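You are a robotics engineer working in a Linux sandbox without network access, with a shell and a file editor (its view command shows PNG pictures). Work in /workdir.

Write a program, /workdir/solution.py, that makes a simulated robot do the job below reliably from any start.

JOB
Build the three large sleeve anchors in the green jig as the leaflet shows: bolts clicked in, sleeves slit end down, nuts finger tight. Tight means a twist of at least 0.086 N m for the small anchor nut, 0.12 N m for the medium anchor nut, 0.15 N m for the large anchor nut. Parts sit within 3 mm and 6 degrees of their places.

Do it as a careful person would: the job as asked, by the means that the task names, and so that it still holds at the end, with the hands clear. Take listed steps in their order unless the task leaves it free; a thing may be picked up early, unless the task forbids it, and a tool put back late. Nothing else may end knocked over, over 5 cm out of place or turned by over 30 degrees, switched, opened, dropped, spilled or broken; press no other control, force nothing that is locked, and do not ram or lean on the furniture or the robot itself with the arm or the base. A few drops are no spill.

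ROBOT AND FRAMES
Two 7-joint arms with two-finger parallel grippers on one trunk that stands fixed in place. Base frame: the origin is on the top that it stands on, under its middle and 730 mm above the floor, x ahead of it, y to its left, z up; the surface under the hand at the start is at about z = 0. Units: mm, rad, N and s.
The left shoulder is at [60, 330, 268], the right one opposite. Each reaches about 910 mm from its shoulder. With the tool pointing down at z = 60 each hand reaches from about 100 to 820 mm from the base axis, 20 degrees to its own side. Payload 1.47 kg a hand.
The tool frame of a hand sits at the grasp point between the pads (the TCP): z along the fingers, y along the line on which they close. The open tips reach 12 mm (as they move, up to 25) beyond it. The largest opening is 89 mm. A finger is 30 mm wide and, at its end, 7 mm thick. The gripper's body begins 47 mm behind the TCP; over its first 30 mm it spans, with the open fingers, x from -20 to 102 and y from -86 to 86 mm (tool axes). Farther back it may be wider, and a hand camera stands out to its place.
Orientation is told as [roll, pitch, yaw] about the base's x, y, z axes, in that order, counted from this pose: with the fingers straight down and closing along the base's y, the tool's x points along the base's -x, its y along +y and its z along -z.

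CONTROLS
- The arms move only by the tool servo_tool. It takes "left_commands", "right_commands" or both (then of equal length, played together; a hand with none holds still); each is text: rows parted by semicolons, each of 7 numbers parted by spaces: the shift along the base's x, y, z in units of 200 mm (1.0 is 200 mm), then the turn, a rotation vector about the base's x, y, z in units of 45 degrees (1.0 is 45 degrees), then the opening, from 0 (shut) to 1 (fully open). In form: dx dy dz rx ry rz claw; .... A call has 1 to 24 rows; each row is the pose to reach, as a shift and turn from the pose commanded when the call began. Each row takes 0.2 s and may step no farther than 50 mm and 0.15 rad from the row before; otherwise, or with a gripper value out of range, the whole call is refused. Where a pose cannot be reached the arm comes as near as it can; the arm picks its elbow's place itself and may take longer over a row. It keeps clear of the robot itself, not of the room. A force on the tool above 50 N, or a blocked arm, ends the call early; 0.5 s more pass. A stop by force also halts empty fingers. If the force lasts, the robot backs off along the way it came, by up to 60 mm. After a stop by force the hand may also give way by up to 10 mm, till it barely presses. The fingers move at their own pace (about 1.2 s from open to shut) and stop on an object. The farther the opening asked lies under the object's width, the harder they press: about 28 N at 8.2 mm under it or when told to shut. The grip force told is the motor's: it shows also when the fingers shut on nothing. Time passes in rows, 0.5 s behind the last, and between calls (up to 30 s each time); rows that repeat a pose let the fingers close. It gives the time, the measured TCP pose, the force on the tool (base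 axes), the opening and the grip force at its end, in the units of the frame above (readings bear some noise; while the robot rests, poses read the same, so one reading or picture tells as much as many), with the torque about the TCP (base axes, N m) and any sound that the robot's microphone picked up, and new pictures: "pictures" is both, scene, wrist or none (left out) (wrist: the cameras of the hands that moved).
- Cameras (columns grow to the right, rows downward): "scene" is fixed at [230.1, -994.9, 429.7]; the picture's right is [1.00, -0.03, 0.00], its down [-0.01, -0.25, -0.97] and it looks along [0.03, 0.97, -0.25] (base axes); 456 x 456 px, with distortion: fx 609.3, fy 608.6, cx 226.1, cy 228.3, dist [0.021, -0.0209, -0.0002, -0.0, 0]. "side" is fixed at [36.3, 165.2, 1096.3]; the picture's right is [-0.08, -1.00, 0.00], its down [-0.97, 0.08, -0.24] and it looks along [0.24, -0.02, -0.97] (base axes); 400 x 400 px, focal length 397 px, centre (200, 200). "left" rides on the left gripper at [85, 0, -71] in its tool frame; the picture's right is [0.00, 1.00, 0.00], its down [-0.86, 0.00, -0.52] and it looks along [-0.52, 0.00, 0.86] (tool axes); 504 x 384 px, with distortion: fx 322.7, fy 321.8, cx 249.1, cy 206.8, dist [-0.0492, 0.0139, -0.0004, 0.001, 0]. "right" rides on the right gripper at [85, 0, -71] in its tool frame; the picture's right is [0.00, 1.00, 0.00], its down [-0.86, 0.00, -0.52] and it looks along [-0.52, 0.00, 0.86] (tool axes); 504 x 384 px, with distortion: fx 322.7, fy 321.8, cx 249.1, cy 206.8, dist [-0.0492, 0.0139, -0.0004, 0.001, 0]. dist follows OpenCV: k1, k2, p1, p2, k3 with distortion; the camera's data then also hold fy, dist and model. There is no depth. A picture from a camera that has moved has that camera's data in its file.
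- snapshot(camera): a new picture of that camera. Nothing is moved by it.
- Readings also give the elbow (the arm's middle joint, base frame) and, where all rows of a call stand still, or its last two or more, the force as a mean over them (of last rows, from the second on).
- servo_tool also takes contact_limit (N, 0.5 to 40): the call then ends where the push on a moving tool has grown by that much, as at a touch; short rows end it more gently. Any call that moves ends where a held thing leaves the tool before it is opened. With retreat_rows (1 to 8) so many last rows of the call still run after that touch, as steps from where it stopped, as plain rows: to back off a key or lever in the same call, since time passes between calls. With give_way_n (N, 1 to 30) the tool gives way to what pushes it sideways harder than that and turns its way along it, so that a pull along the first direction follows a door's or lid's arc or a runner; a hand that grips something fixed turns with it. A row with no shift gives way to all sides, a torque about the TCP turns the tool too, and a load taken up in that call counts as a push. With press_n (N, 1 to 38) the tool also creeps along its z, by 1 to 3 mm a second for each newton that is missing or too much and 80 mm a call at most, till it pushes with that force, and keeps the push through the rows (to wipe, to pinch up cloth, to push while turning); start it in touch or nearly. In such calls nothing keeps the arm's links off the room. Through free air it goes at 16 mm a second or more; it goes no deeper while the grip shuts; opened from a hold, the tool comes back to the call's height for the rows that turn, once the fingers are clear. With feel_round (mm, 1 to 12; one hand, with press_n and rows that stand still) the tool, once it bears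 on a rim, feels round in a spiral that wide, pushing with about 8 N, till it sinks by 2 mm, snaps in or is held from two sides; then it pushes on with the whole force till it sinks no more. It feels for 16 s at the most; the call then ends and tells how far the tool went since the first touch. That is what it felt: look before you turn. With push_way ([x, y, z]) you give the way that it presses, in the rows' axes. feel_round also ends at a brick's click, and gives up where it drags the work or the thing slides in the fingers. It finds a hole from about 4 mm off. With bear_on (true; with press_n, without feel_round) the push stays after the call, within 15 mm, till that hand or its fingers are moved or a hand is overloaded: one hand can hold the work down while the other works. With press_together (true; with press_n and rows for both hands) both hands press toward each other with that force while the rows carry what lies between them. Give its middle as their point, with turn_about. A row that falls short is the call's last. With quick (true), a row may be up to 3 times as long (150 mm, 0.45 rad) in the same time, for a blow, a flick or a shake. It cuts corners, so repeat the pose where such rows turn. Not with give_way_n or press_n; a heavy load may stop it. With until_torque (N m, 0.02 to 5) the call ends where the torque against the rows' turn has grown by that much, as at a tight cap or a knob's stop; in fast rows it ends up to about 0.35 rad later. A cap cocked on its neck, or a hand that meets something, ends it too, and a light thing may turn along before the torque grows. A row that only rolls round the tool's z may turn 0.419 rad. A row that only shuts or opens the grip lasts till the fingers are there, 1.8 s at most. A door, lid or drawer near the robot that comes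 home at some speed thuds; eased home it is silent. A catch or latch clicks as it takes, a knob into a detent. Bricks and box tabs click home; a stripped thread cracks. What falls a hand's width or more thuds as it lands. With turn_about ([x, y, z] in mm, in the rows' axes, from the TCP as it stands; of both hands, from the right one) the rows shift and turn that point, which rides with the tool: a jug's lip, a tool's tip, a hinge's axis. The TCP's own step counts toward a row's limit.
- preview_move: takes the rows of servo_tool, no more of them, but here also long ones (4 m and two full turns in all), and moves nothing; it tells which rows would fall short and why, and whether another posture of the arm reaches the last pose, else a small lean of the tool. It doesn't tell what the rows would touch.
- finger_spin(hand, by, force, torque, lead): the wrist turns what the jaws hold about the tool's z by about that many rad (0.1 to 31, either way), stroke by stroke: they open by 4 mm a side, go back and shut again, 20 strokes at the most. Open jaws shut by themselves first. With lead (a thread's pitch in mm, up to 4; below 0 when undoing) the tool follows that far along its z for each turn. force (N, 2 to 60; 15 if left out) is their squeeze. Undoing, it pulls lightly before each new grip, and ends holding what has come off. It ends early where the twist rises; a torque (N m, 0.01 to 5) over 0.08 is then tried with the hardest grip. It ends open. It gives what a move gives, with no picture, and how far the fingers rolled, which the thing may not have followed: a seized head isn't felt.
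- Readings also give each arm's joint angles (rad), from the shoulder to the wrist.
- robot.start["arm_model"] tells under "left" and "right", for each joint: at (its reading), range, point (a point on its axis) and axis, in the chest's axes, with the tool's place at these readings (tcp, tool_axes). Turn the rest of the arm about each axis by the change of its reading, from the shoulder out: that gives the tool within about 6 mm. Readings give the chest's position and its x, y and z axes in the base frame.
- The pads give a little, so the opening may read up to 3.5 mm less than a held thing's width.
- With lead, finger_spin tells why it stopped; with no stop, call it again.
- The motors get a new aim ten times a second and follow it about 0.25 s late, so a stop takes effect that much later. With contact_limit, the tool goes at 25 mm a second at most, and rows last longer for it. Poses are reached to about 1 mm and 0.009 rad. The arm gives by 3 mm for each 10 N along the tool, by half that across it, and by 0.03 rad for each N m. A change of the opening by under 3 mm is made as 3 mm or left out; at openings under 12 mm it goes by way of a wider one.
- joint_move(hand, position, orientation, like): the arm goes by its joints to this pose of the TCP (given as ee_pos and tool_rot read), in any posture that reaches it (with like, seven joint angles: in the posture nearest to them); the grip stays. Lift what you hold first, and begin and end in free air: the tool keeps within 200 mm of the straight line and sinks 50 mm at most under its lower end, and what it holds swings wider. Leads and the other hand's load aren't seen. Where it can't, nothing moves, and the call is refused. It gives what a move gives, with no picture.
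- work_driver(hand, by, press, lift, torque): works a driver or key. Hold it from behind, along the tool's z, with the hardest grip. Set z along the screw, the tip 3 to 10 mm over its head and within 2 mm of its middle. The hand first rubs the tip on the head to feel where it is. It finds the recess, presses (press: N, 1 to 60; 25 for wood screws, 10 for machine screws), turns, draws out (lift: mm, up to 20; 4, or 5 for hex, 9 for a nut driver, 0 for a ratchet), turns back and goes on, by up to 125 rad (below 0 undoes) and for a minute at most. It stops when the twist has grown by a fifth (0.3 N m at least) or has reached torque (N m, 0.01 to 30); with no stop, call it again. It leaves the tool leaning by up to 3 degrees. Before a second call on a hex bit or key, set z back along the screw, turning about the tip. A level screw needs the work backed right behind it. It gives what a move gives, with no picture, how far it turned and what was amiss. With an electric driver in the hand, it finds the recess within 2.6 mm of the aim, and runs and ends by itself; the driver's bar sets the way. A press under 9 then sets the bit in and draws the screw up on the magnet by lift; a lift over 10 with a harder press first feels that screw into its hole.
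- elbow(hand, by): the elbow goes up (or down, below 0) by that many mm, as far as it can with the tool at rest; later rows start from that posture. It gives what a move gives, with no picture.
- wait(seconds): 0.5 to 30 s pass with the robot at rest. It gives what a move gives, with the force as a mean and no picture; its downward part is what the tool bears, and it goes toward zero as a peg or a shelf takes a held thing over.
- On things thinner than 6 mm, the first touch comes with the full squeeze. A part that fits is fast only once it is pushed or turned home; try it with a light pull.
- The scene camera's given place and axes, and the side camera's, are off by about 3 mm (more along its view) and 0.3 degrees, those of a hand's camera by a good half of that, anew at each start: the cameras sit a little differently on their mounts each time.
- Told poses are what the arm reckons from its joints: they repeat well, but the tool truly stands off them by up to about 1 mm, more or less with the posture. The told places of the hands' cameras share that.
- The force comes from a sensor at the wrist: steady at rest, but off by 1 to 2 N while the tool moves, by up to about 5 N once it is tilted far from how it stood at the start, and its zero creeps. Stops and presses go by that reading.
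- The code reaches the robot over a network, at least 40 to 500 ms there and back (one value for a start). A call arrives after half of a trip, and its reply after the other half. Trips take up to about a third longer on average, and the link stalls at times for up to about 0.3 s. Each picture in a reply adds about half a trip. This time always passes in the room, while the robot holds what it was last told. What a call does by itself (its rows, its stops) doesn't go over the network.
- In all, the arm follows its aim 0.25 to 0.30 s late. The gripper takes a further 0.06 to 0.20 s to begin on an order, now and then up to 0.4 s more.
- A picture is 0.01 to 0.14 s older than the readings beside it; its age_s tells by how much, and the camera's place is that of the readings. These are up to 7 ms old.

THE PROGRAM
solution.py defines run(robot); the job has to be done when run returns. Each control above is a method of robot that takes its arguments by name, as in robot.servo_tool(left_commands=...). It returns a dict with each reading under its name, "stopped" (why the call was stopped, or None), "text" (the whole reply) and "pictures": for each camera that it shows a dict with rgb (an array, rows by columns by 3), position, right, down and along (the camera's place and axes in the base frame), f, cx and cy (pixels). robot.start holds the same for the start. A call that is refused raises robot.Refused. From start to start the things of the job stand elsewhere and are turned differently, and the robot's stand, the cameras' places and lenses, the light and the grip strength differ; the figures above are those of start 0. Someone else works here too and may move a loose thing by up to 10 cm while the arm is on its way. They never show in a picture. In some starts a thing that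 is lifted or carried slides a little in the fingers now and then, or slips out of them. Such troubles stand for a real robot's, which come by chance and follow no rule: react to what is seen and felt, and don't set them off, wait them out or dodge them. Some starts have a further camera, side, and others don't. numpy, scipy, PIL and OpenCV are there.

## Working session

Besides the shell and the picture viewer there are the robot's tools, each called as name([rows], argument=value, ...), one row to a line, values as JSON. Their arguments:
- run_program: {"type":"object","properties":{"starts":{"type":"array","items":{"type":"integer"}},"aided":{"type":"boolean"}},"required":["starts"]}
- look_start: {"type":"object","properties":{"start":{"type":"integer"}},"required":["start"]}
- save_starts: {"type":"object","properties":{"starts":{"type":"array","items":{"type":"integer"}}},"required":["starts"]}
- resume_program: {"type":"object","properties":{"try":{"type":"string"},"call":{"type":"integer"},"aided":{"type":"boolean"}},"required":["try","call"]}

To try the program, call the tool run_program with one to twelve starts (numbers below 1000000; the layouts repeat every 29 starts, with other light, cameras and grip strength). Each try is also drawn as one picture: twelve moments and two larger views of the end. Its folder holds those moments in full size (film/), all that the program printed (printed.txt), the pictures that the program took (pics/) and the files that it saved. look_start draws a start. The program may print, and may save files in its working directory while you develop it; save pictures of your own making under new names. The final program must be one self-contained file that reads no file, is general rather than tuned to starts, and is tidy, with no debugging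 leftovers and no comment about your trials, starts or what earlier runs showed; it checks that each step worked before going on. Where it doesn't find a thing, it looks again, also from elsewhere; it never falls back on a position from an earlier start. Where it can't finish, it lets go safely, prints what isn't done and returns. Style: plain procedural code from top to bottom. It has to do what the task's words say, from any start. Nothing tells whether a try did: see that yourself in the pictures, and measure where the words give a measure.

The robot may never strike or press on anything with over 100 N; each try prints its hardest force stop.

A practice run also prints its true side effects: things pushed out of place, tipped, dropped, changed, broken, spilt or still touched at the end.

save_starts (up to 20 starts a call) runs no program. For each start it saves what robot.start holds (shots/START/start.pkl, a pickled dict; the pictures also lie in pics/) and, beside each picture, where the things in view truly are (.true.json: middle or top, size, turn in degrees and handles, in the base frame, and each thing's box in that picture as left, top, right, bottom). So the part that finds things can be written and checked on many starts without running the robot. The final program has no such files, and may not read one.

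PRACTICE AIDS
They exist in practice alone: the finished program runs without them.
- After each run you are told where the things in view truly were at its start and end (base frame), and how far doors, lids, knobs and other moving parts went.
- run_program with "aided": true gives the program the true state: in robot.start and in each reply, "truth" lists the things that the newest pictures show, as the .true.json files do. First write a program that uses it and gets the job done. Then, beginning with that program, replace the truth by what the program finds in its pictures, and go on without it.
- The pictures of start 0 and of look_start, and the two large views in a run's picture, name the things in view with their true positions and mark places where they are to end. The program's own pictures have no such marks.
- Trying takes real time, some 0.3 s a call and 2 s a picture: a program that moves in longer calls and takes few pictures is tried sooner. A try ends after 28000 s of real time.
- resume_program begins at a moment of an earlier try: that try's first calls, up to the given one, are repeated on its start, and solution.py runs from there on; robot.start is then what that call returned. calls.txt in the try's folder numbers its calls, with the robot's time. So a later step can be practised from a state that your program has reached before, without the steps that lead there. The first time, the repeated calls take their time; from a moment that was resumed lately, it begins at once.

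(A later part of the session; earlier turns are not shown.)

```bash
cd /workdir && cat p/01*.py p/02*.py p/03*.py
```

```text
"""Build three sleeve anchors in the green jig: bolts, then sleeves, washers and nuts.

Things are found by matching their outlines to the edges in the hand cameras' pictures.
A thing is a dict with its name, its shape, the middle of its foot (p) and its axes (R).
Units are mm, rad and N, in the base frame.
"""
from itertools import islice, product

import cv2
import numpy as np
from scipy.optimize import least_squares
from scipy.spatial.transform import Rotation

HANDS = ("left", "right")
KINDS = ("bolt", "sleeve", "washer", "nut")
SIZES = ("large", "medium", "small")
FIXTURES = ("stand", "shoulder", "room", "leaflet")
BASES = ("jig", "bolt board", "washer board")
UP = np.array([0.0, 0.0, 1.0])
FINGERS_DOWN = np.diag([-1.0, 1.0, -1.0])
FULL_OPENING = 89.0
SIDE = {"left": 1, "right": -1}
SHOULDER = {"left": np.array([60.0, 330.0, 268.0]), "right": np.array([60.0, -330.0, 268.0])}

THREAD = {"small": 12.0, "medium": 16.0, "large": 20.0}
PITCH = {"small": 1.75, "medium": 2.0, "large": 2.5}
CONE = {"small": 17.0, "medium": 21.0, "large": 26.0}
WIDTH = {"bolt": THREAD,
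         "sleeve": {"small": 16.0, "medium": 20.0, "large": 25.0},
         "washer": {"small": 24.0, "medium": 30.0, "large": 37.0},
         "nut": {"small": 19.0, "medium": 24.0, "large": 30.0}}
HEIGHT = {"bolt": {"small": 90.0, "medium": 105.0, "large": 120.0},
          "sleeve": {"small": 58.0, "medium": 70.0, "large": 82.0},
          "washer": {"small": 3.0, "medium": 3.0, "large": 3.0},
          "nut": {"small": 10.0, "medium": 13.0, "large": 16.0}}
SEAT_PLACE = {"small": 85.0, "medium": 0.0, "large": -85.0}
SEAT_WIDTH = {"small": 33.5, "medium": 37.5, "large": 43.0}
ROW_PLACE = {"small": 1, "medium": -1, "large": 0}
ROW_STEP = {"bolt": 55.0, "washer": 66.0}
ROW_SIDE = 35.0
PLATE_TOP, SEAT_FLOOR, SEAT_TOP, BOARD_TOP, RACK_TOP = 12.0, 14.0, 30.0, 9.0, 29.0
SURE = {"bolt": 0.55, "sleeve": 0.6, "washer": 0.75, "nut": 0.68}
LIKELY = {"bolt": 0.35, "sleeve": 0.35, "washer": 0.45, "nut": 0.4}
CLOSE = {"bolt": 0.3, "sleeve": 0.4, "washer": 0.55, "nut": 0.4}
TWIST = {"small": 0.15, "medium": 0.2, "large": 0.25}
SEATED = 0.5
CONE_HEIGHT = 18.0
SPARE = 14.0
ATTEMPTS = 20
MOST_STRETCH = 660.0
PITCHES = (0, 0.15, -0.15, 0.3, -0.3, 0.5, -0.5, 0.65, -0.65, 0.78, -0.78, 1.1, -1.1, 1.57, -1.57, 2.35, -2.35)
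SWEEPS = ((300.0, 270.0, 0.0, 0.0), (260.0, 250.0, 70.0, 0.4), (340.0, 300.0, 35.0, -0.4), (220.0, 330.0, -35.0, 0.8))

state = {}


# ---------------------------------------------------------------- geometry

def turn(vector):
    return Rotation.from_rotvec(vector).as_matrix()


def turn_vector(matrix):
    return Rotation.from_matrix(matrix).as_rotvec()


def wrap(angle, middle=0.0):
    return (angle - middle + np.pi) % (2 * np.pi) - np.pi + middle


def heading(vector):
    return np.arctan2(vector[1], vector[0])


def level(angle):
    """The level unit vector with this heading."""
    return np.array([np.cos(angle), np.sin(angle), 0.0])


def swing_between(a, b):
    """The shortest turn that takes the unit vector a to b."""
    axis = np.cross(a, b)
    return axis / max(np.linalg.norm(axis), 1e-9) * np.arctan2(np.linalg.norm(axis), a @ b)


def angle_between(a, b):
    return np.arccos(np.clip(a @ b, -1, 1))


def attitude(yaw, lean=(0, 0, 0)):
    """The axes of a tool that points down at this yaw and is then leant."""
    return turn(lean) @ turn(yaw * UP) @ FINGERS_DOWN


def yaw_and_lean(R):
    lean = swing_between(-UP, R[:, 2])
    return heading((turn(-lean) @ R @ FINGERS_DOWN)[:, 0]), lean


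def box(x0, x1, y0, y1, z0, z1):
    return "prism", np.array([[x0, y0], [x1, y0], [x1, y1], [x0, y1]], float), z0, z1


def rod(x, y, width, z0, z1, bore=0.0):
    return "round", np.array([x, y, width / 2, width / 2, bore / 2]), z0, z1


def part_shape(kind, size):
    """Solids in the part's own frame; z runs from its foot to its top."""
    width, height, thread = WIDTH[kind][size], HEIGHT[kind][size], THREAD[size]
    if kind == "bolt":
        cone = "round", np.array([0, 0, CONE[size] / 2, width / 2 + 1.5, 0]), 0.0, CONE_HEIGHT
        return [cone, ("round", np.array([0, 0, 0.49 * width, 0.45 * width, 0]), CONE_HEIGHT, height)]
    if kind == "nut":
        corners = np.array([level(a)[:2] for a in np.radians(np.arange(30, 390, 60))]) * width / np.sqrt(3)
        return [("prism", corners, 0.03 * width, height - 0.03 * width), rod(0, 0, 0, 0, height, thread + 0.6)]
    return [rod(0, 0, width, 0, height, thread + 1)]


def jig_shape():
    """The plate, the screwed tabs at its ends, and the seats."""
    return [box(-35, 35, -125, 125, 0, PLATE_TOP), box(-12, 12, 125, 147, 0, 7), box(-12, 12, -147, -125, 0, 7)] + [
        rod(0, SEAT_PLACE[size], SEAT_WIDTH[size], PLATE_TOP, SEAT_TOP, CONE[size] + 4) for size in SIZES]


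def board_shape(kind):
    """The board that holds the bolts in a rack, or the one that holds the washers on pegs."""
    places = [(ROW_PLACE[size] * ROW_STEP[kind], THREAD[size]) for size in SIZES]
    if kind == "washer":
        return [box(-105, 105, -70, 70, 0, BOARD_TOP)] + [rod(x, ROW_SIDE, width, 20, 22) for x, width in places]
    return [box(-95, 95, -70, 70, 0, BOARD_TOP), box(-79, 79, 13, 57, BOARD_TOP, RACK_TOP)] + [
        rod(x, -ROW_SIDE, width - 3, BOARD_TOP, RACK_TOP) for x, width in places]


def make_thing(name, shape, p=(0, 0, 0), yaw=0.0):
    return {"name": name, "shape": shape, "p": np.array(p, float), "R": turn(yaw * UP)}


def make_part(kind, size, p=(0, 0, 0), yaw=0.0):
    return dict(make_thing(f"{size} {kind}", part_shape(kind, size), p, yaw), kind=kind, size=size,
                width=WIDTH[kind][size], height=HEIGHT[kind][size])


def middle(thing):
    return thing["p"] + thing["R"][:, 2] * thing.get("height", 0) / 2


def is_flat(part):
    return part["kind"] in ("washer", "nut")


def half_extent(part, way):
    """How far a part reaches from its middle in this direction."""
    along = abs(part["R"][:, 2] @ way)
    return along * part["height"] / 2 + np.sqrt(max(1 - along ** 2, 0)) * part["width"] / 2


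def top_of(part):
    return middle(part)[2] + half_extent(part, UP)


def in_frame(thing, p, R):
    """The thing as seen from a frame with this origin and these axes."""
    return dict(thing, p=(thing["p"] - p) @ R, R=R.T @ thing["R"])


def out_of_frame(thing, p, R):
    return dict(thing, p=p + R @ thing["p"], R=R @ thing["R"])


def segment(a, b, spacing):
    """Points along a straight edge, with the edge's direction at each."""
    length = np.linalg.norm(b - a)
    count = int(np.clip(length / spacing, 2, 24))
    along = (np.arange(count)[:, None] + 0.5) / count
    return np.hstack([a + (b - a) * along, np.tile((b - a) / length, (count, 1))])


def prism_edges(corners, z0, z1, eye):
    edges = []
    sides = np.roll(corners, -1, 0) - corners
    facing = sides[:, 1] * (eye[0] - corners[:, 0]) > sides[:, 0] * (eye[1] - corners[:, 1])
    for i, (corner, side) in enumerate(zip(corners, sides)):
        for z, open_end in ((z0, eye[2] < z0), (z1, eye[2] > z1)):
            if open_end or facing[i]:
                edges.append(segment(np.append(corner, z), np.append(corner + side, z), 2.5))
        if facing[i] != facing[i - 1]:
            edges.append(segment(np.append(corner, z0), np.append(corner, z1), 4.0))
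    return edges


def round_edges(numbers, z0, z1, eye):
    x, y, r0, r1, bore = numbers
    angles = np.arange(28) * np.pi / 14
    out = np.stack([np.cos(angles), np.sin(angles), 0 * angles], 1)
    around = np.cross(UP, out)
    sight = eye[:2] - (x, y)
    edges = []
    for z, other, radius, open_end in ((z0, z1, r0, eye[2] < z0), (z1, z0, r1, eye[2] > z1)):
        if radius:
            rim = np.hstack([(x, y, z) + radius * out, around])
            edges.append(rim[open_end | (out[:, :2] @ sight > radius)])
        if bore:
            rim = np.hstack([(x, y, z) + bore * out, around])
            through = bore * out[:, :2] + (sight - bore * out[:, :2]) * (other - z) / (eye[2] - z + 1e-9)
            edges.append(rim[open_end | (np.hypot(*through.T) < bore) & (abs(eye[2] - z) > z1 - z0)])
    if r0 and np.hypot(*sight) > 1.5 * r0:
        for sign in (-1, 1):
            side = level(heading(sight) + sign * np.arccos(r1 / np.hypot(*sight)))
            edges.append(segment((x, y, z0) + r0 * side, (x, y, z1) + r1 * side, 4.0))
    return edges


def outline(thing, eye):
    """Points on the edges that a camera at eye sees of a thing, and the edges' directions."""
    p, R = thing["p"], thing["R"]
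    eye, edges = (eye - p) @ R, []
    for form, numbers, z0, z1 in thing["shape"]:
        edges += (prism_edges if form == "prism" else round_edges)(numbers, z0, z1, eye)
    edges = np.vstack(edges)
    if thing.get("kind") == "bolt":
        edges = edges[(abs(edges[:, 2] - CONE_HEIGHT) > 0.1) | (edges[:, :2] @ eye[:2] > 0) & (np.hypot(*edges[:, :2].T) > thing["width"] / 2)]
    edges = edges[edges[:, 2] >= thing.get("hidden_below", -1e9)]
    return p + edges[:, :3] @ R.T, edges[:, 3:] @ R.T


def distance_to(thing, points):
    """How far points lie outside a thing (below 0 inside it)."""
    local = (points - thing["p"]) @ thing["R"]
    nearest = np.full(local.shape[:-1], np.inf)
    for form, numbers, z0, z1 in thing["shape"]:
        if form == "prism":
            sides = np.roll(numbers, -1, 0) - numbers
            normals = sides[:, ::-1] * (1, -1) / np.hypot(*sides.T)[:, None]
            across = (local[..., :2] @ normals.T - (numbers * normals).sum(1)).max(-1)
        else:
            across = np.hypot(local[..., 0] - numbers[0], local[..., 1] - numbers[1]) - numbers[2]
        along = np.maximum(z0 - local[..., 2], local[..., 2] - z1)
        outside = np.hypot(np.maximum(across, 0), np.maximum(along, 0))
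        nearest = np.minimum(nearest, outside + np.minimum(np.maximum(across, along), 0))
    return nearest


def leaflet_at(p, yaw):
    """The leaflet's sloping face; p is the middle of its foot."""
    leaflet = make_thing("leaflet", [box(-210, 210, 0, 305, -2, 0)], p, yaw)
    return dict(leaflet, R=leaflet["R"] @ turn([np.radians(60), 0, 0]))


def tip_reach(opening):
    """How far the fingertips stand beyond the tool's centre point."""
    return np.interp(opening, [0, 8, 22, 36, 53, 89], [24.5, 25.2, 25.4, 24.6, 22.5, 12.8])


# ---------------------------------------------------------------- the arms

def act(control, **arguments):
    """Call a control and keep its readings."""
    state["reply"] = getattr(state["robot"], control)(**arguments)
    state["clicked"] |= any(line.startswith("heard") and ("snap" in line or "click" in line)
                            for line in state["reply"]["text"].splitlines())
    return state["reply"]


def reading(hand, name):
    return np.array(state["reply"][f"{hand}_{name}"], float)


def tool_pose(hand):
    return reading(hand, "ee_pos"), Rotation.from_euler("xyz", reading(hand, "tool_rot")).as_matrix() @ FINGERS_DOWN


def opening_of(hand):
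    return float(reading(hand, "grip_width"))


def rows_for(hand, poses):
    p0, R0 = tool_pose(hand)
    claw = state["opening"][hand] / FULL_OPENING
    rows = [[*(p - p0) / 200, *turn_vector(R @ R0.T) / (np.pi / 4), claw] for p, R in poses]
    return {f"{hand}_commands": "; ".join(" ".join(f"{value:.5f}" for value in row) for row in rows)}


def straight(start, end, step=44.0):
    (p0, R0), (p1, R1) = start, end
    twist = turn_vector(R1 @ R0.T)
    count = int(np.ceil(max(np.linalg.norm(p1 - p0) / step, np.linalg.norm(twist) / 0.12, 1)))
    return [(p0 + (p1 - p0) * k / count, turn(twist * k / count) @ R0) for k in range(1, count + 1)]


def go_straight(hand, p, R=None, step=44.0, **options):
    """Move the tool along a line; tell whether it arrived without a stop."""
    start = tool_pose(hand)
    poses = straight(start, (p, start[1] if R is None else R), step)
    for first in range(0, len(poses), 24):
        batch = poses[first:first + 24]
        if act("servo_tool", **rows_for(hand, batch), **options)["stopped"]:
            return False
        if np.linalg.norm(tool_pose(hand)[0] - batch[-1][0]) > 12:
            return False
    return True


def set_opening(hand, opening):
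    """Open or shut the fingers, and tell the width that they came to."""
    state["opening"][hand] = float(np.clip(opening, 0, FULL_OPENING))
    act("servo_tool", **rows_for(hand, [tool_pose(hand)]))
    return opening_of(hand)


def arm_pose(hand, joints):
    """The tool's place and axes at these joint angles, and each joint's place and axis."""
    model = state["arms"][hand]
    R, shift, points, axes = np.eye(3), state["chest"], [], []
    turns = turn(np.array(model["axis"]) * (joints - model["at"])[:, None])
    for joint_turn, point, axis in zip(turns, model["point"], model["axis"]):
        points.append(R @ point + shift)
        axes.append(R @ axis)
        R = R @ joint_turn
        shift = points[-1] - R @ point
    return R @ model["tcp"] + shift, R @ np.transpose(model["tool_axes"]), np.array(points), np.array(axes)


def posture(hand, p, R):
    """Joint angles for this pose of the tool with the elbow straight up, or None if it is out of reach."""
    wrist = p - 247 * R[:, 2] - SHOULDER[hand]
    roll = wrap(yaw_and_lean(R)[0] - heading(wrist) - np.pi)
    if np.linalg.norm(wrist) > 720 or np.hypot(*wrist[:2]) < 110:
        return None
    joints = np.array([-SIDE[hand] * heading(wrist), 0, 0, 1.9, 0, 1.3, SIDE[hand] * roll])
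    used = [0, 1, 3, 4, 5, 6]
    low, high = np.transpose(state["arms"][hand]["range"])
    for _ in range(20):
        at, axes_at, points, axes = arm_pose(hand, joints)
        error = np.append(p - at, 300 * turn_vector(R @ axes_at.T))
        if np.linalg.norm(error) < 0.5:
            fold = 0.02 + 0.22 * np.sin(joints[4]) ** 2  # a rolled forearm meets the upper arm sooner
            spare = np.array([0.1, 0.05, 0.1, fold, 0.1, 0.1, 0.15])
            return joints if np.all((low + spare < joints) & (joints < high - spare)) and joints[3] > 0.45 else None
        rates = np.hstack([np.cross(axes, at - points), 300 * axes])[used].T
        step = np.linalg.solve(rates.T @ rates + 30 * np.eye(6), rates.T @ error)
        joints[used] += step * min(1, 0.5 / abs(step).max())
    return None


def go_by_joints(hand, p, R, joints, splits=3):
    """Go to a pose by the joints; where the arm finds no way, lead it there by halves."""
    orientation = Rotation.from_matrix(R @ FINGERS_DOWN).as_euler("xyz")
    try:
        reply = act("joint_move", hand=hand, position=p.tolist(), orientation=orientation.tolist(), like=joints.tolist())
    except state["robot"].Refused:
        half = (reading(hand, "joint angles") + joints) / 2
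        stops = ((*arm_pose(hand, half)[:2], half), (p, R, joints))
        return splits > 0 and all(go_by_joints(hand, *stop, splits - 1) for stop in stops)
    return not reply["stopped"] and np.linalg.norm(tool_pose(hand)[0] - p) < 5


# ---------------------------------------------------------------- keeping clear

def finger_boxes(opening):
    """Boxes round the fingers and their links, in the tool frame."""
    gap, tip = opening / 2, tip_reach(opening)
    steps = ((15, 7.5, tip - 22, tip), (15, 14, tip - 48, tip - 22), (18, 41, -77, tip - 48))
    return [box(-half, half, *sorted((side * gap, side * (gap + thick))), z0, z1)
            for half, thick, z0, z1 in steps for side in (-1, 1)]


def skin(solid, spacing):
    """Points all over a box."""
    _, corners, z0, z1 = solid
    low, high = np.append(corners[0], z0), np.append(corners[2], z1)
    lines = [np.linspace(a, b, int((b - a) / spacing) + 2) for a, b in zip(low, high)]
    points = np.stack(np.meshgrid(*lines), -1).reshape(-1, 3)
    return points[((points == low) | (points == high)).any(1)]


def hand_points(opening, held=None):
    """Points on the hand, its camera, the wrist and what it holds, in the tool frame."""
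    fingers = finger_boxes(opening)
    knuckles = box(-12, 12, -66 - opening / 8, 66 + opening / 8, -85, -42)
    body = [box(-26, 26, -45, 45, -80, -45), box(-58, 38, -52, 52, -160, -78), box(-48, 48, -48, 48, -290, -160),
            box(64, 106, -20, 20, -100, -55), box(35, 85, -10, 10, -150, -90), knuckles]
    points = [skin(solid, spacing) for solid, spacing in zip(fingers + body, [8] * 4 + [11] * 4 + [24, 11, 16, 12])]
    if held:
        half = held["width"] / 2
        points.append(held["p"] + skin(box(-half, half, -half, half, 0, held["height"]), 15) @ held["R"].T)
    return np.vstack(points)


def stand():
    """The robot's mast and the feet of its arms."""
    mast = [rod(0, 0, 104, 0, 90), box(-100, 72, -32, 32, 80, 110), box(-100, 18, -20, 20, 100, 700)]
    return make_thing("stand", mast + [rod(60, y, width, 0, top) for y in (330, -330) for width, top in ((128, 12), (96, 300))])


def surroundings(hand):
    """What a hand has to keep clear of: the robot itself, the room and all known things."""
    side = -SIDE[hand]
    other_shoulder = make_thing("shoulder", [box(-30, 125, *sorted((side * 205, side * 385)), 200, 560), rod(60, side * 330, 135, 0, 200)])
    return [stand(), other_shoulder, state["room"], *state["things"].values()]


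def room_round(jig_y):
    """The walls at the bench's left end and back, and the other job at its right end."""
    return make_thing("room", [box(-900, 900, jig_y + 600, 2000, 0, 2000), box(730, 2000, -2000, 2000, 0, 2000),
                               box(200, 900, -2000, jig_y - 660, 0, 280)])


def gaps(points, things):
    """How near these points come to each of the things."""
    return np.array([distance_to(thing, points).min() for thing in things])


def elbow_is_free(hand, joints):
    points = arm_pose(hand, joints)[2]
    leaflet = [thing for thing in state["things"].values() if thing["name"] == "leaflet"]
    return gaps(points[3:4], [state["room"]])[0] > 110 and gaps(points[4:7], [state["room"], *leaflet]).min() > 65


def usable_posture(hand, p, R):
    joints = posture(hand, p, R)
    return joints if joints is not None and elbow_is_free(hand, joints) else None


def travel(hand, p, R):
    """Take the tool through free air to this pose, going up and over things where that is needed."""
    things, points = surroundings(hand), hand_points(opening_of(hand), state["held"])
    goal = usable_posture(hand, p, R)
    if goal is None:
        return False
    start = (*tool_pose(hand), reading(hand, "joint angles"))

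    def room_at(joints):
        at, axes = arm_pose(hand, joints)[:2]
        body = at + points @ axes.T
        return np.append(gaps(body, things), body[:, 2].min() - 80)

    wanted = np.minimum(18, np.minimum(room_at(start[2]), room_at(goal)) - 3)

    def is_free(a, b):
        steps = np.linspace(a[2], b[2], int(abs(a[2] - b[2]).max() / 0.15 + np.linalg.norm(a[0] - b[0]) / 30) + 3)[1:-1]
        return all((room_at(joints) >= wanted).all() and elbow_is_free(hand, joints) for joints in steps)

    def ways_out(end, roundabout):
        inward = 0.4 * (SHOULDER[hand] + (330, 0, 0) - end[0]) * (1, 1, 0)
        steps = [(rise * UP + pull * inward, 0.0) for rise in (40, 100, 180, 280) for pull in (0, 1)]
        if roundabout:
            steps += [(rise * UP + 90 * level(angle), roll) for rise in (100, 200) for angle in range(6) for roll in (0, -1.5, 1.5)]
        ways = [(0, [])]
        for shift, roll in steps:
            stop = (end[0] + shift, turn(roll * UP) @ end[1])
            stop += (usable_posture(hand, *stop),)
            if stop[2] is not None and is_free(end, stop):
                ways.append((shift[2] + 60 * (shift[:2].any() + abs(roll)), [stop]))
        return ways

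    end = (p, R, goal)
    if is_free(start, end):
        return go_by_joints(hand, *end)
    for roundabout in (False, True):
        pairs = product(ways_out(start, roundabout), ways_out(end, roundabout))
        for (_, up), (_, down) in sorted(pairs, key=lambda pair: pair[0][0] + pair[1][0]):
            if is_free((up or [start])[0], (down or [end])[0]):
                return all(go_by_joints(hand, *stop) for stop in up + down + [end])
    return False


def park(hand):
    """Hold a hand high over its own shoulder's side, clear of the work and of the other arm."""
    return travel(hand, SHOULDER[hand] + (400, 0, 450), attitude(np.pi, (0, -1, 0)))


def take_turn(hand):
    """Only one arm works at a time."""
    if state["active"] not in (None, hand) and not park(state["active"]):
        raise RuntimeError(f"the {state['active']} arm cannot get out of the way")
    state["active"] = hand
```

```bash
cd /workdir && cat p/04*.py p/05*.py p/06*.py
```

```text
# ---------------------------------------------------------------- pictures

def edge_field(rgb, blur):
    """Per pixel: how clearly an edge of brightness or colour runs there, as a vector at twice its normal's angle."""
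    red, green, blue = cv2.split(np.log(rgb.astype(np.float32) + 20))
    image = cv2.GaussianBlur(cv2.merge([(red + green + blue) / 3, 2.5 * (red - blue), 2.5 * (green - (red + blue) / 2)]), (0, 0), blur)
    gx, gy = cv2.Sobel(image, -1, 1, 0), cv2.Sobel(image, -1, 0, 1)
    xx, yy, xy = (cv2.transform(a * b, np.ones((1, 3))) for a, b in ((gx, gx), (gy, gy), (gx, gy)))
    energy = xx + yy
    scale = (energy + cv2.GaussianBlur(energy, (0, 0), 2 * blur + 1)) / 2 + 0.008 / blur ** 2
    return np.dstack([(xx - yy) / scale, 2 * xy / scale])


def project(view, points):
    local = (points - view["eye"]) @ view["axes"].T
    return view["centre"] + view["focal"] * local[..., :2] / np.maximum(local[..., 2:], 1.0)


def pick(image, pixels):
    """The image's values at these pixels; 0 outside it."""
    pixels = np.clip(pixels, -10, 2000).astype(np.float32)
    return cv2.remap(image, pixels.reshape(-1, pixels.shape[-2], 2), None, cv2.INTER_LINEAR)


def apply_mount(view, mount):
    """Set where the camera stood, given the error of its mount (shift and turn, camera axes)."""
    view["eye"] = view["told_eye"] + mount[:3] @ view["told_axes"]
    view["axes"] = turn(mount[3:]) @ view["told_axes"]
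    return view


def make_view(picture, hand, tool, opening):
    focal = np.array([picture["f"], picture.get("fy", picture["f"])])
    centre = np.array([picture["cx"], picture["cy"]])
    lens = np.array([[focal[0], 0, centre[0]], [0, focal[1], centre[1]], [0, 0, 1]])
    size = picture["rgb"].shape[1::-1]
    maps = cv2.initUndistortRectifyMap(lens, np.array(picture.get("dist", np.zeros(5)), float), None, lens, size, cv2.CV_32FC1)
    view = {"hand": hand, "tool": tool, "focal": focal, "centre": centre, "told_eye": np.array(picture["position"], float),
            "told_axes": np.array([picture[key] for key in ("right", "down", "along")], float),
            "rgb": cv2.remap(picture["rgb"], *maps, cv2.INTER_CUBIC, borderMode=cv2.BORDER_REPLICATE)}
    apply_mount(view, state["mount"][hand])
    fingers = np.zeros(size[::-1], np.uint8)
    for _, corners, z0, z1 in finger_boxes(opening):
        points = tool[0] + np.array([[*corner, z] for corner in corners for z in (z0, z1)]) @ tool[1].T
        cv2.fillConvexPoly(fingers, cv2.convexHull(project(view, points).astype(np.int32)), 1)
    free = cv2.remap(np.ones(size[::-1], np.uint8), *maps, cv2.INTER_NEAREST) > fingers
    view["free"] = cv2.erode(free.astype(np.float32), np.ones((7, 7)), borderValue=0)
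    view["rest"] = np.ones_like(view["free"])
    view["edges"] = [edge_field(view["rgb"], blur) for blur in (2.0, 0.8)]
    return view


def look(hand):
    picture = state["robot"].snapshot(camera=hand)["pictures"][hand]
    return make_view(picture, hand, tool_pose(hand), opening_of(hand))


def only(view, rest):
    """The view with its edges rubbed out where rest is 0."""
    return dict(view, rest=rest, edges=[field * rest[..., None] for field in view["edges"]])


def near_green(view):
    red, green, blue = cv2.split(cv2.blur(view["rgb"], (3, 3)) / np.median(view["rgb"], (0, 1)))
    plate = cv2.erode((green > 1.25 * red) * (green > 1.1 * blue) * np.float32(1), np.ones((2, 2)))
    return only(view, cv2.dilate(cv2.morphologyEx(plate, cv2.MORPH_CLOSE, np.ones((45, 45))), np.ones((11, 11))))


def without(view, things):
    """The view with the edges of these known things rubbed out."""
    rest = np.ones_like(view["free"])
    for thing in things:
        for solid in thing["shape"]:
            points, directions = outline(dict(thing, shape=[solid]), view["eye"])
            if len(points) == 0 or ((points - view["eye"]) @ view["axes"][2]).min() < 20:
                continue
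            if "kind" in thing or solid[0] == "round":
                cv2.fillConvexPoly(rest, cv2.convexHull(project(view, points).astype(np.int32)), 0)
            else:
                ends = project(view, np.stack([points - 5 * directions, points + 5 * directions], 1))
                cv2.polylines(rest, list(np.round(ends).astype(np.int32)), False, 0)
    return only(view, cv2.erode(rest, np.ones((4, 4))))


def match(thing, views, moves, fine=True, masked=True):
    """How well a thing's outline meets the views' edges after each move (shift, turn about its middle)."""
    pivot = middle(thing)
    turns = turn(moves[:, 3:])
    total, count, full = np.zeros(len(moves)), np.zeros(len(moves)), 1
    for view in views:
        points, directions = outline(thing, view["eye"])
        moved = (points - pivot) @ turns.transpose(0, 2, 1) + (pivot + moves[:, None, :3])
        pixels = project(view, moved)
        along = project(view, moved + directions @ turns.transpose(0, 2, 1)) - pixels
        u, v = along[..., 0], along[..., 1]
        field = pick(view["edges"][fine], pixels)
        seen = pick(view["free"], pixels) if masked else np.ones_like(u)
        total += (seen * (field[..., 0] * (v * v - u * u) - 2 * field[..., 1] * u * v) / (u * u + v * v + 1e-9)).sum(1)
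        count += seen.sum(1)
        full = len(points)
    return total / np.maximum(count, 0.7 * full)


def moved_by(thing, move):
    pivot, R = middle(thing), turn(move[3:])
    return dict(thing, p=pivot + move[:3] + R @ (thing["p"] - pivot), R=R @ thing["R"])


def best_shift(thing, views, reach):
    """The thing at the best of all places within this reach on the level."""
    steps = np.arange(-reach, reach + 0.1, 1.0)
    moves = np.array([[x, y, 0, 0, 0, 0] for x in steps for y in steps])
    return moved_by(thing, moves[match(thing, views, moves).argmax()])


def showing(views, point, most=6, radius=0.0):
    """The nearest views that show a point, or some of a level circle round it."""
    ring = point + radius * np.array([level(angle) for angle in range(6)])
    clear = [view for view in views if pick(view["free"], project(view, ring)).mean() > 0.4]
    return sorted(clear, key=lambda view: np.linalg.norm(view["eye"] - point))[:most]


def fit(thing, views, freedoms, rounds=12, masked=True):
    """Move a thing within its freedoms (rows of likely shift and turn) till its outline matches best."""
    freedoms = np.array([row for row in freedoms if np.any(row)])
    random = np.random.default_rng(0)
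    spread, offset = np.eye(len(freedoms)), np.zeros(len(freedoms))
    for step in range(rounds):
        tries = random.standard_normal((40 * len(freedoms), len(freedoms))) @ spread.T
        scores = match(thing, views, tries @ freedoms, step >= rounds // 4, masked)
        best = tries[np.argsort(0.004 * ((offset + tries) ** 2).sum(1) - scores)[:len(tries) // 8]]
        thing = moved_by(thing, best.mean(0) @ freedoms)
        offset += best.mean(0)
        scatter = 0.7 * np.cov(best.T) + 0.15 * np.outer(best.mean(0), best.mean(0)) + 0.15 * spread @ spread.T
        spread = np.linalg.cholesky(scatter)
    return dict(thing, score=match(thing, views, np.zeros((1, 6)), True, masked)[0])


# ---------------------------------------------------------------- finding things

def top_view(views, area, z, grain):
    """The edges of all views, laid on the level plane at height z. Edges at that height add up."""
    x, y = np.meshgrid(np.arange(area[0], area[1], grain), np.arange(area[2], area[3], grain))
    points = np.dstack([x, y, np.full_like(x, z)]).astype(np.float32)
    total, weights = np.zeros((*x.shape, 2), np.float32), np.full(x.shape, 1e-3, np.float32)
    for view in views:
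        rough = points[::8, ::8]
        rows, columns = np.nonzero(pick(view["free"], project(view, rough)) * (abs(rough - view["eye"]).max(-1) < 700))
        if len(rows):
            window = np.s_[max(rows.min() - 1, 0) * 8:rows.max() * 8 + 8, max(columns.min() - 1, 0) * 8:columns.max() * 8 + 8]
            pixels = project(view, points[window])
            weight = pick(view["free"], pixels) * (300 / np.linalg.norm(points[window] - view["eye"], axis=-1)) ** 3
            total[window] += (weight * pick(view["rest"], pixels))[..., None] * edge_field(pick(view["rgb"], pixels), 1.0)
            weights[window] += weight
    return total / (weights + 0.2)[..., None]


def candidates(rests, views, area, grain, most, planes):
    """The likeliest places in an area for a thing in one of these rests (a thing at the origin, its edges' height)."""
    found = []
    for thing, z in rests:
        key = 2.0 * round(z / 2)
        if key not in planes:
            planes[key] = top_view(views, area, key, grain)
        points, directions = outline(thing, np.array([0.0, 0.0, 1e5]))
        near = abs(points[:, 2] - z) < 3 + 0.3 * thing.get("width", 0)
        cells, normals = np.round(points[near, :2] / grain).astype(int), 2 * heading(directions[near].T) + np.pi
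        half = abs(cells).max()
        scores = 0
        for channel, value in enumerate((np.cos(normals), np.sin(normals))):
            kernel = np.zeros((2 * half + 1, 2 * half + 1), np.float32)
            np.add.at(kernel, (cells[:, 1] + half, cells[:, 0] + half), value / near.sum())
            scores += cv2.filter2D(planes[key][..., channel], -1, kernel, borderType=cv2.BORDER_CONSTANT)
        rows, columns = np.nonzero((scores >= cv2.dilate(scores, np.ones((9, 9)))) & (scores > 0.1))
        for i in np.argsort(-scores[rows, columns])[:most]:
            shift = np.array([area[0] + columns[i] * grain, area[2] + rows[i] * grain, 0])
            found.append(dict(thing, p=thing["p"] + shift, score=scores[rows[i], columns[i]]))
    kept = []
    for thing in sorted(found, key=lambda thing: -thing["score"]):
        if sum(np.linalg.norm(middle(thing) - middle(other)) < 12 for other in kept) < 2:
            kept.append(thing)
    return kept[:most]


def find_jig(views):
    views = [near_green(view) for view in views]
    rests = [(make_thing("jig", jig_shape(), yaw=np.radians(yaw)), SEAT_TOP) for yaw in range(-8, 9, 2)]
    guesses = candidates(rests, views, (150, 450, -450, 600), 2.0, 6, {})
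    guesses += [dict(guess, R=turn(np.pi * UP) @ guess["R"]) for guess in guesses]
    fits = [fit(guess, views, np.diag([3, 3, 0, 0, 0, 0.02])) for guess in guesses]
    return max(fits, key=lambda jig: jig["score"], default={"score": 0.0})


def seat_place(jig, size):
    return jig["p"] + jig["R"] @ (0, SEAT_PLACE[size], 0)


def seat_sightings(views, jig):
    """Where in each view the seats show, if the jig lies about as given."""
    sightings = []
    for view in views:
        for size in SIZES:
            shape = [rod(0, 0, SEAT_WIDTH[size], PLATE_TOP - SEAT_TOP, 0)]
            seat = make_thing("seat", shape, seat_place(jig, size) + SEAT_TOP * UP)
            rim = seat["p"] + 24 * np.array([level(angle) for angle in np.arange(8) * np.pi / 4])
            if pick(view["free"], project(view, rim)).min() > 0.5 and np.linalg.norm(view["eye"] - seat["p"]) < 450:
                seat = fit(best_shift(seat, [view], 12), [view], np.diag([1, 1, 0, 0, 0, 0]))
                if seat["score"] > 0.95:
                    sightings.append((jig, view, size, project(view, seat["p"])))
    return sightings


def calibrate(hand, views, jig):
    """Find the error of a camera's mount, and the jig as this arm reckons it, from views of the seats."""
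    sightings = max((seat_sightings(views, way) for way in (jig, dict(jig, R=turn(np.pi * UP) @ jig["R"]))), key=len)
    if len(sightings) < 4:
        return False
    jig = sightings[0][0]

    def unpack(x):
        return x[:6] * (1, 1, 1, 1e-3, 1e-3, 1e-3), dict(jig, p=jig["p"] + x[6:9], R=turn(x[9] * 1e-3 * UP) @ jig["R"])

    def errors(x):
        mount, moved = unpack(x)
        misses = [project(apply_mount(view, mount), seat_place(moved, size) + SEAT_TOP * UP) - pixel
                  for _, view, size, pixel in sightings]
        return np.concatenate([np.ravel(misses) / 0.3, x / (2, 2, 3, 4, 4, 4, 20, 20, 0.7, 50)])

    state["mount"][hand], state["jig"][hand] = unpack(least_squares(errors, np.zeros(10), loss="soft_l1").x)
    for view in views:
        apply_mount(view, state["mount"][hand])
    return True


def find_leaflet(views, jig):
    rests = [(leaflet_at((0, 0, 0), np.radians(yaw)), 0.0) for yaw in range(-120, -59, 2)]
    guesses = candidates(rests, views, (350, 620, jig["p"][1] - 500, jig["p"][1] + 500), 2.0, 4, {})
    fits = []
    for guess in guesses:
        along, back = guess["R"][:, 0], np.cross(UP, guess["R"][:, 0])
        slides = np.array([[*(along * u + back * v), 0, 0, 0] for u in range(-120, 121, 4) for v in range(-12, 13, 3)])
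        guess = moved_by(guess, slides[match(guess, views, slides, fine=False).argmax()])
        fits.append(fit(guess, views, np.diag([3, 3, 0, 0, 0, 0.02])))
    return max(fits, key=lambda thing: thing["score"], default=None)


def find_board(kind, views, area):
    board = make_thing(f"{kind} board", board_shape(kind))
    rests = [(dict(board, R=turn(np.radians(yaw) * UP)), BOARD_TOP) for yaw in range(0, 180, 3)]
    guesses = candidates(rests, views, area, 2.0, 4, {})
    guesses += [dict(guess, R=turn(np.pi * UP) @ guess["R"]) for guess in guesses]
    return [fit(guess, showing(views, guess["p"], 6, 60), np.diag([2, 2, 0, 0, 0, 0.02])) for guess in guesses]


def with_axis(part, axis, centre, spin=0.0):
    """The part with its axis along this direction and its middle at this point."""
    return dict(part, R=turn(swing_between(UP, axis)) @ turn(spin * UP), p=np.array(centre, float) - axis * part["height"] / 2)


def resting_ways(part, odd):
    """How a part may rest, each with the height of its clearest edges: upright, or else lying or propped on an edge."""
    width, height = part["width"], part["height"]
    spins = np.radians([0, 15, 30, 45]) if part["kind"] == "nut" else [0.0]
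    if not odd:
        return [[(with_axis(part, UP, (0, 0, z + height / 2), spin), z + height) for spin in spins] for z in (0, BOARD_TOP)]
    lying = [[(with_axis(part, level(angle), (0, 0, z + width / 2), angle), z + width / 2) for angle in np.radians(range(0, 180, 8))]
             for z in (0, 12)]
    if not is_flat(part):
        return lying
    z = height / 2 + 0.22 * width
    axes = [turn(0.45 * level(angle)) @ UP for angle in np.arange(8) * np.pi / 4]
    propped = [(with_axis(part, axis, (0, 0, z), spin), z + height / 2) for axis in axes for spin in spins[::2]]
    return [propped] + (lying if part["kind"] == "nut" else [])


def stored_part(kind, size, board):
    """Where a bolt or washer is kept on its board."""
    place = (ROW_PLACE[size] * ROW_STEP[kind], ROW_SIDE, BOARD_TOP if kind == "bolt" else 17.0)
    return dict(make_part(kind, size, board["p"] + board["R"] @ place), hidden_below=25.0 if kind == "bolt" else -1.0)


def fit_upright(part, views, shift=2.0):
    views = showing(views, middle(part), 6, part["width"] / 2)
    return fit(part, views, np.diag([shift, shift, 0.3, 0, 0, 0.2 * (part["kind"] == "nut")]))


def fit_freely(part, views, shift=2.0, tilt=0.15):
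    views = showing(views, middle(part), 6, part["width"] / 2)
    spin = [0, 0, 0, *part["R"][:, 2] * 0.2 * (part["kind"] == "nut")]
    tilts = [[0, 0, 0, *part["R"][:, k] * tilt * min(1, 30 / part["height"])] for k in (0, 1)]
    return fit(part, views, [*np.diag([shift, shift, shift, 0, 0, 0]), spin, *tilts], 16)


def fit_thoroughly(part, views):
    """Fit a part that rests in some odd way, from several first guesses round its pose."""
    guesses = [part]
    for k in (0, 1):
        for sign in (-1, 1):
            guesses.append(moved_by(part, np.append(np.zeros(3), sign * part["R"][:, k] * min(0.35, 12 / part["height"]))))
    if part["kind"] == "nut":
        guesses += [moved_by(guess, np.append(np.zeros(3), guess["R"][:, 2] * np.pi / 6)) for guess in guesses]
    if part["kind"] == "bolt":
        guesses += [moved_by(guess, np.append(np.zeros(3), guess["R"][:, 0] * np.pi)) for guess in guesses]
    best = max((fit_freely(guess, views, 3.0) for guess in guesses), key=lambda guess: guess["score"])
    return fit_freely(best, views, 1.0, 0.07)


def could_be_there(part, others):
    """A part cannot share its place with another thing, nor lie under the leaflet."""
    core = part["p"] + np.outer(np.linspace(0.3, 0.9, 5), part["R"][:, 2] * part["height"])
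    for other in others:
        if other["name"] == "leaflet":
            u, _, out = (core.mean(0) - other["p"]) @ other["R"]
            if abs(u) < 210 and out < 0:
                return False
        elif "hidden_below" not in part or "board" not in other["name"]:
            if distance_to(other, core).min() < (0.3 * part["width"] if "kind" in other else -1):
                return False
    return core[:, 2].min() > -2


def accept(fits, least):
    """Take the best fits as found, each part and each place once."""
    things = state["things"]
    for part in sorted(fits, key=lambda part: least[part["kind"]] - part["score"]):
        if part["name"] not in things and part["score"] > least[part["kind"]] and could_be_there(part, [stand(), *things.values()]):
            things[part["name"]] = part


def take_stock(views):
    """Find the boards and all parts that are not built in yet."""
    things, jig_y = state["things"], state["things"]["jig"]["p"][1]
    area = (-80, 640, jig_y - 580, jig_y + 600)
    for kind, least in (("bolt", 0.5), ("washer", 0.72)):
        board = max(find_board(kind, views, area), key=lambda board: board["score"], default={"score": 0.0})
        if board["score"] > least:
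            things[board["name"]] = board
    loose = [make_part(kind, size) for kind in KINDS for size in SIZES if f"{size} {kind}" not in state["built"]]
    for part in loose:
        things.pop(part["name"], None)
    accept([fit_upright(stored_part(part["kind"], part["size"], things[part["kind"] + " board"]), views, 1.0)
            for part in loose if part["kind"] + " board" in things], {"bolt": 0.35, "washer": 0.6})
    for odd, least in ((False, SURE), (True, LIKELY)):
        unexplained, planes, fits = [without(view, things.values()) for view in views], {}, []
        for part in loose:
            if part["name"] not in things:
                ways = resting_ways(part, False) + (resting_ways(part, True) if odd else [])
                guesses = [guess for rests in ways for guess in candidates(rests, unexplained, area, 1.5, 4, planes)]
                tried = [(fit_freely if odd else fit_upright)(guess, unexplained) for guess in guesses]
                tried = sorted((guess for guess in tried if could_be_there(guess, [stand(), *things.values()])), key=lambda guess: -guess["score"])
                fits += [fit_thoroughly(guess, unexplained) for guess in tried[:3]] if odd else tried
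        accept(fits, least)


# ---------------------------------------------------------------- looking round

def look_from(hand, p, yaw):
    """A view from a pose with the fingers down, in a list; none if the hand cannot get there."""
    for change in (0, 0.3, -0.3):
        if usable_posture(hand, p, attitude(yaw + change)) is not None:
            take_turn(hand)
            return [look(hand)] if travel(hand, p, attitude(yaw + change)) else []
    return []


def locate_jig():
    """Lift both hands clear of the bench, then look down from either side till the jig shows."""
    views = []
    for hand in HANDS:
        state["opening"][hand] = FULL_OPENING
        p = tool_pose(hand)[0]
        go_straight(hand, p + max(400 - p[2], 0) * UP)
    for x, y, slant in ((310, 330, 0), (330, 250, 0.5), (330, 150, -0.5)):
        for hand in HANDS:
            views += look_from(hand, np.array([x, SIDE[hand] * y, 420.0]), slant - SIDE[hand] * np.pi / 2)
        jig = find_jig(views)
        if jig["score"] > 0.45:
            return jig
    raise RuntimeError("the jig is not to be seen")


def learn_camera(hand, jig):
    """Look at the jig from four sides, which shows how this hand's camera sits."""
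    spot = min((jig["p"] + shift * jig["R"][:, 1] for shift in range(-200, 201, 10)),
               key=lambda p: np.linalg.norm(p - jig["p"]) + 10 * max(np.hypot(*(p - SHOULDER[hand])[:2]) - 610, 0))
    outward = heading(spot - SHOULDER[hand])
    views = []
    for roll, z in ((2.35, 165), (0.8, 200), (-0.8, 165), (-2.35, 200)):
        views += look_from(hand, spot + z * UP, outward + np.pi + roll)
    return views


def sweep_bench(hand, jig, x, z, shift, slant):
    """Views along this hand's side of the bench, looking one way and then the other."""
    stations = [y for y in jig["p"][1] + shift + np.arange(-420, 421, 140) if (y >= 0) == (hand == "left")]
    stations = stations[::SIDE[hand]]
    views = []
    for yaw, places in ((-np.pi / 2, stations), (np.pi / 2, stations[::-1])):
        for y in places:
            views += look_from(hand, np.array([x, y, z]), yaw + slant)
    return views


def begin(robot):
    state.clear()
    state.update(robot=robot, reply=robot.start, arms=robot.start["arm_model"], chest=np.array(robot.start["chest position"]),
                 opening={}, mount={hand: np.zeros(6) for hand in HANDS}, jig={}, things={}, built=set(),
                 room=room_round(600), active=None, held=None, surveys=0, failed=[], tried=[], clicked=False)
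```

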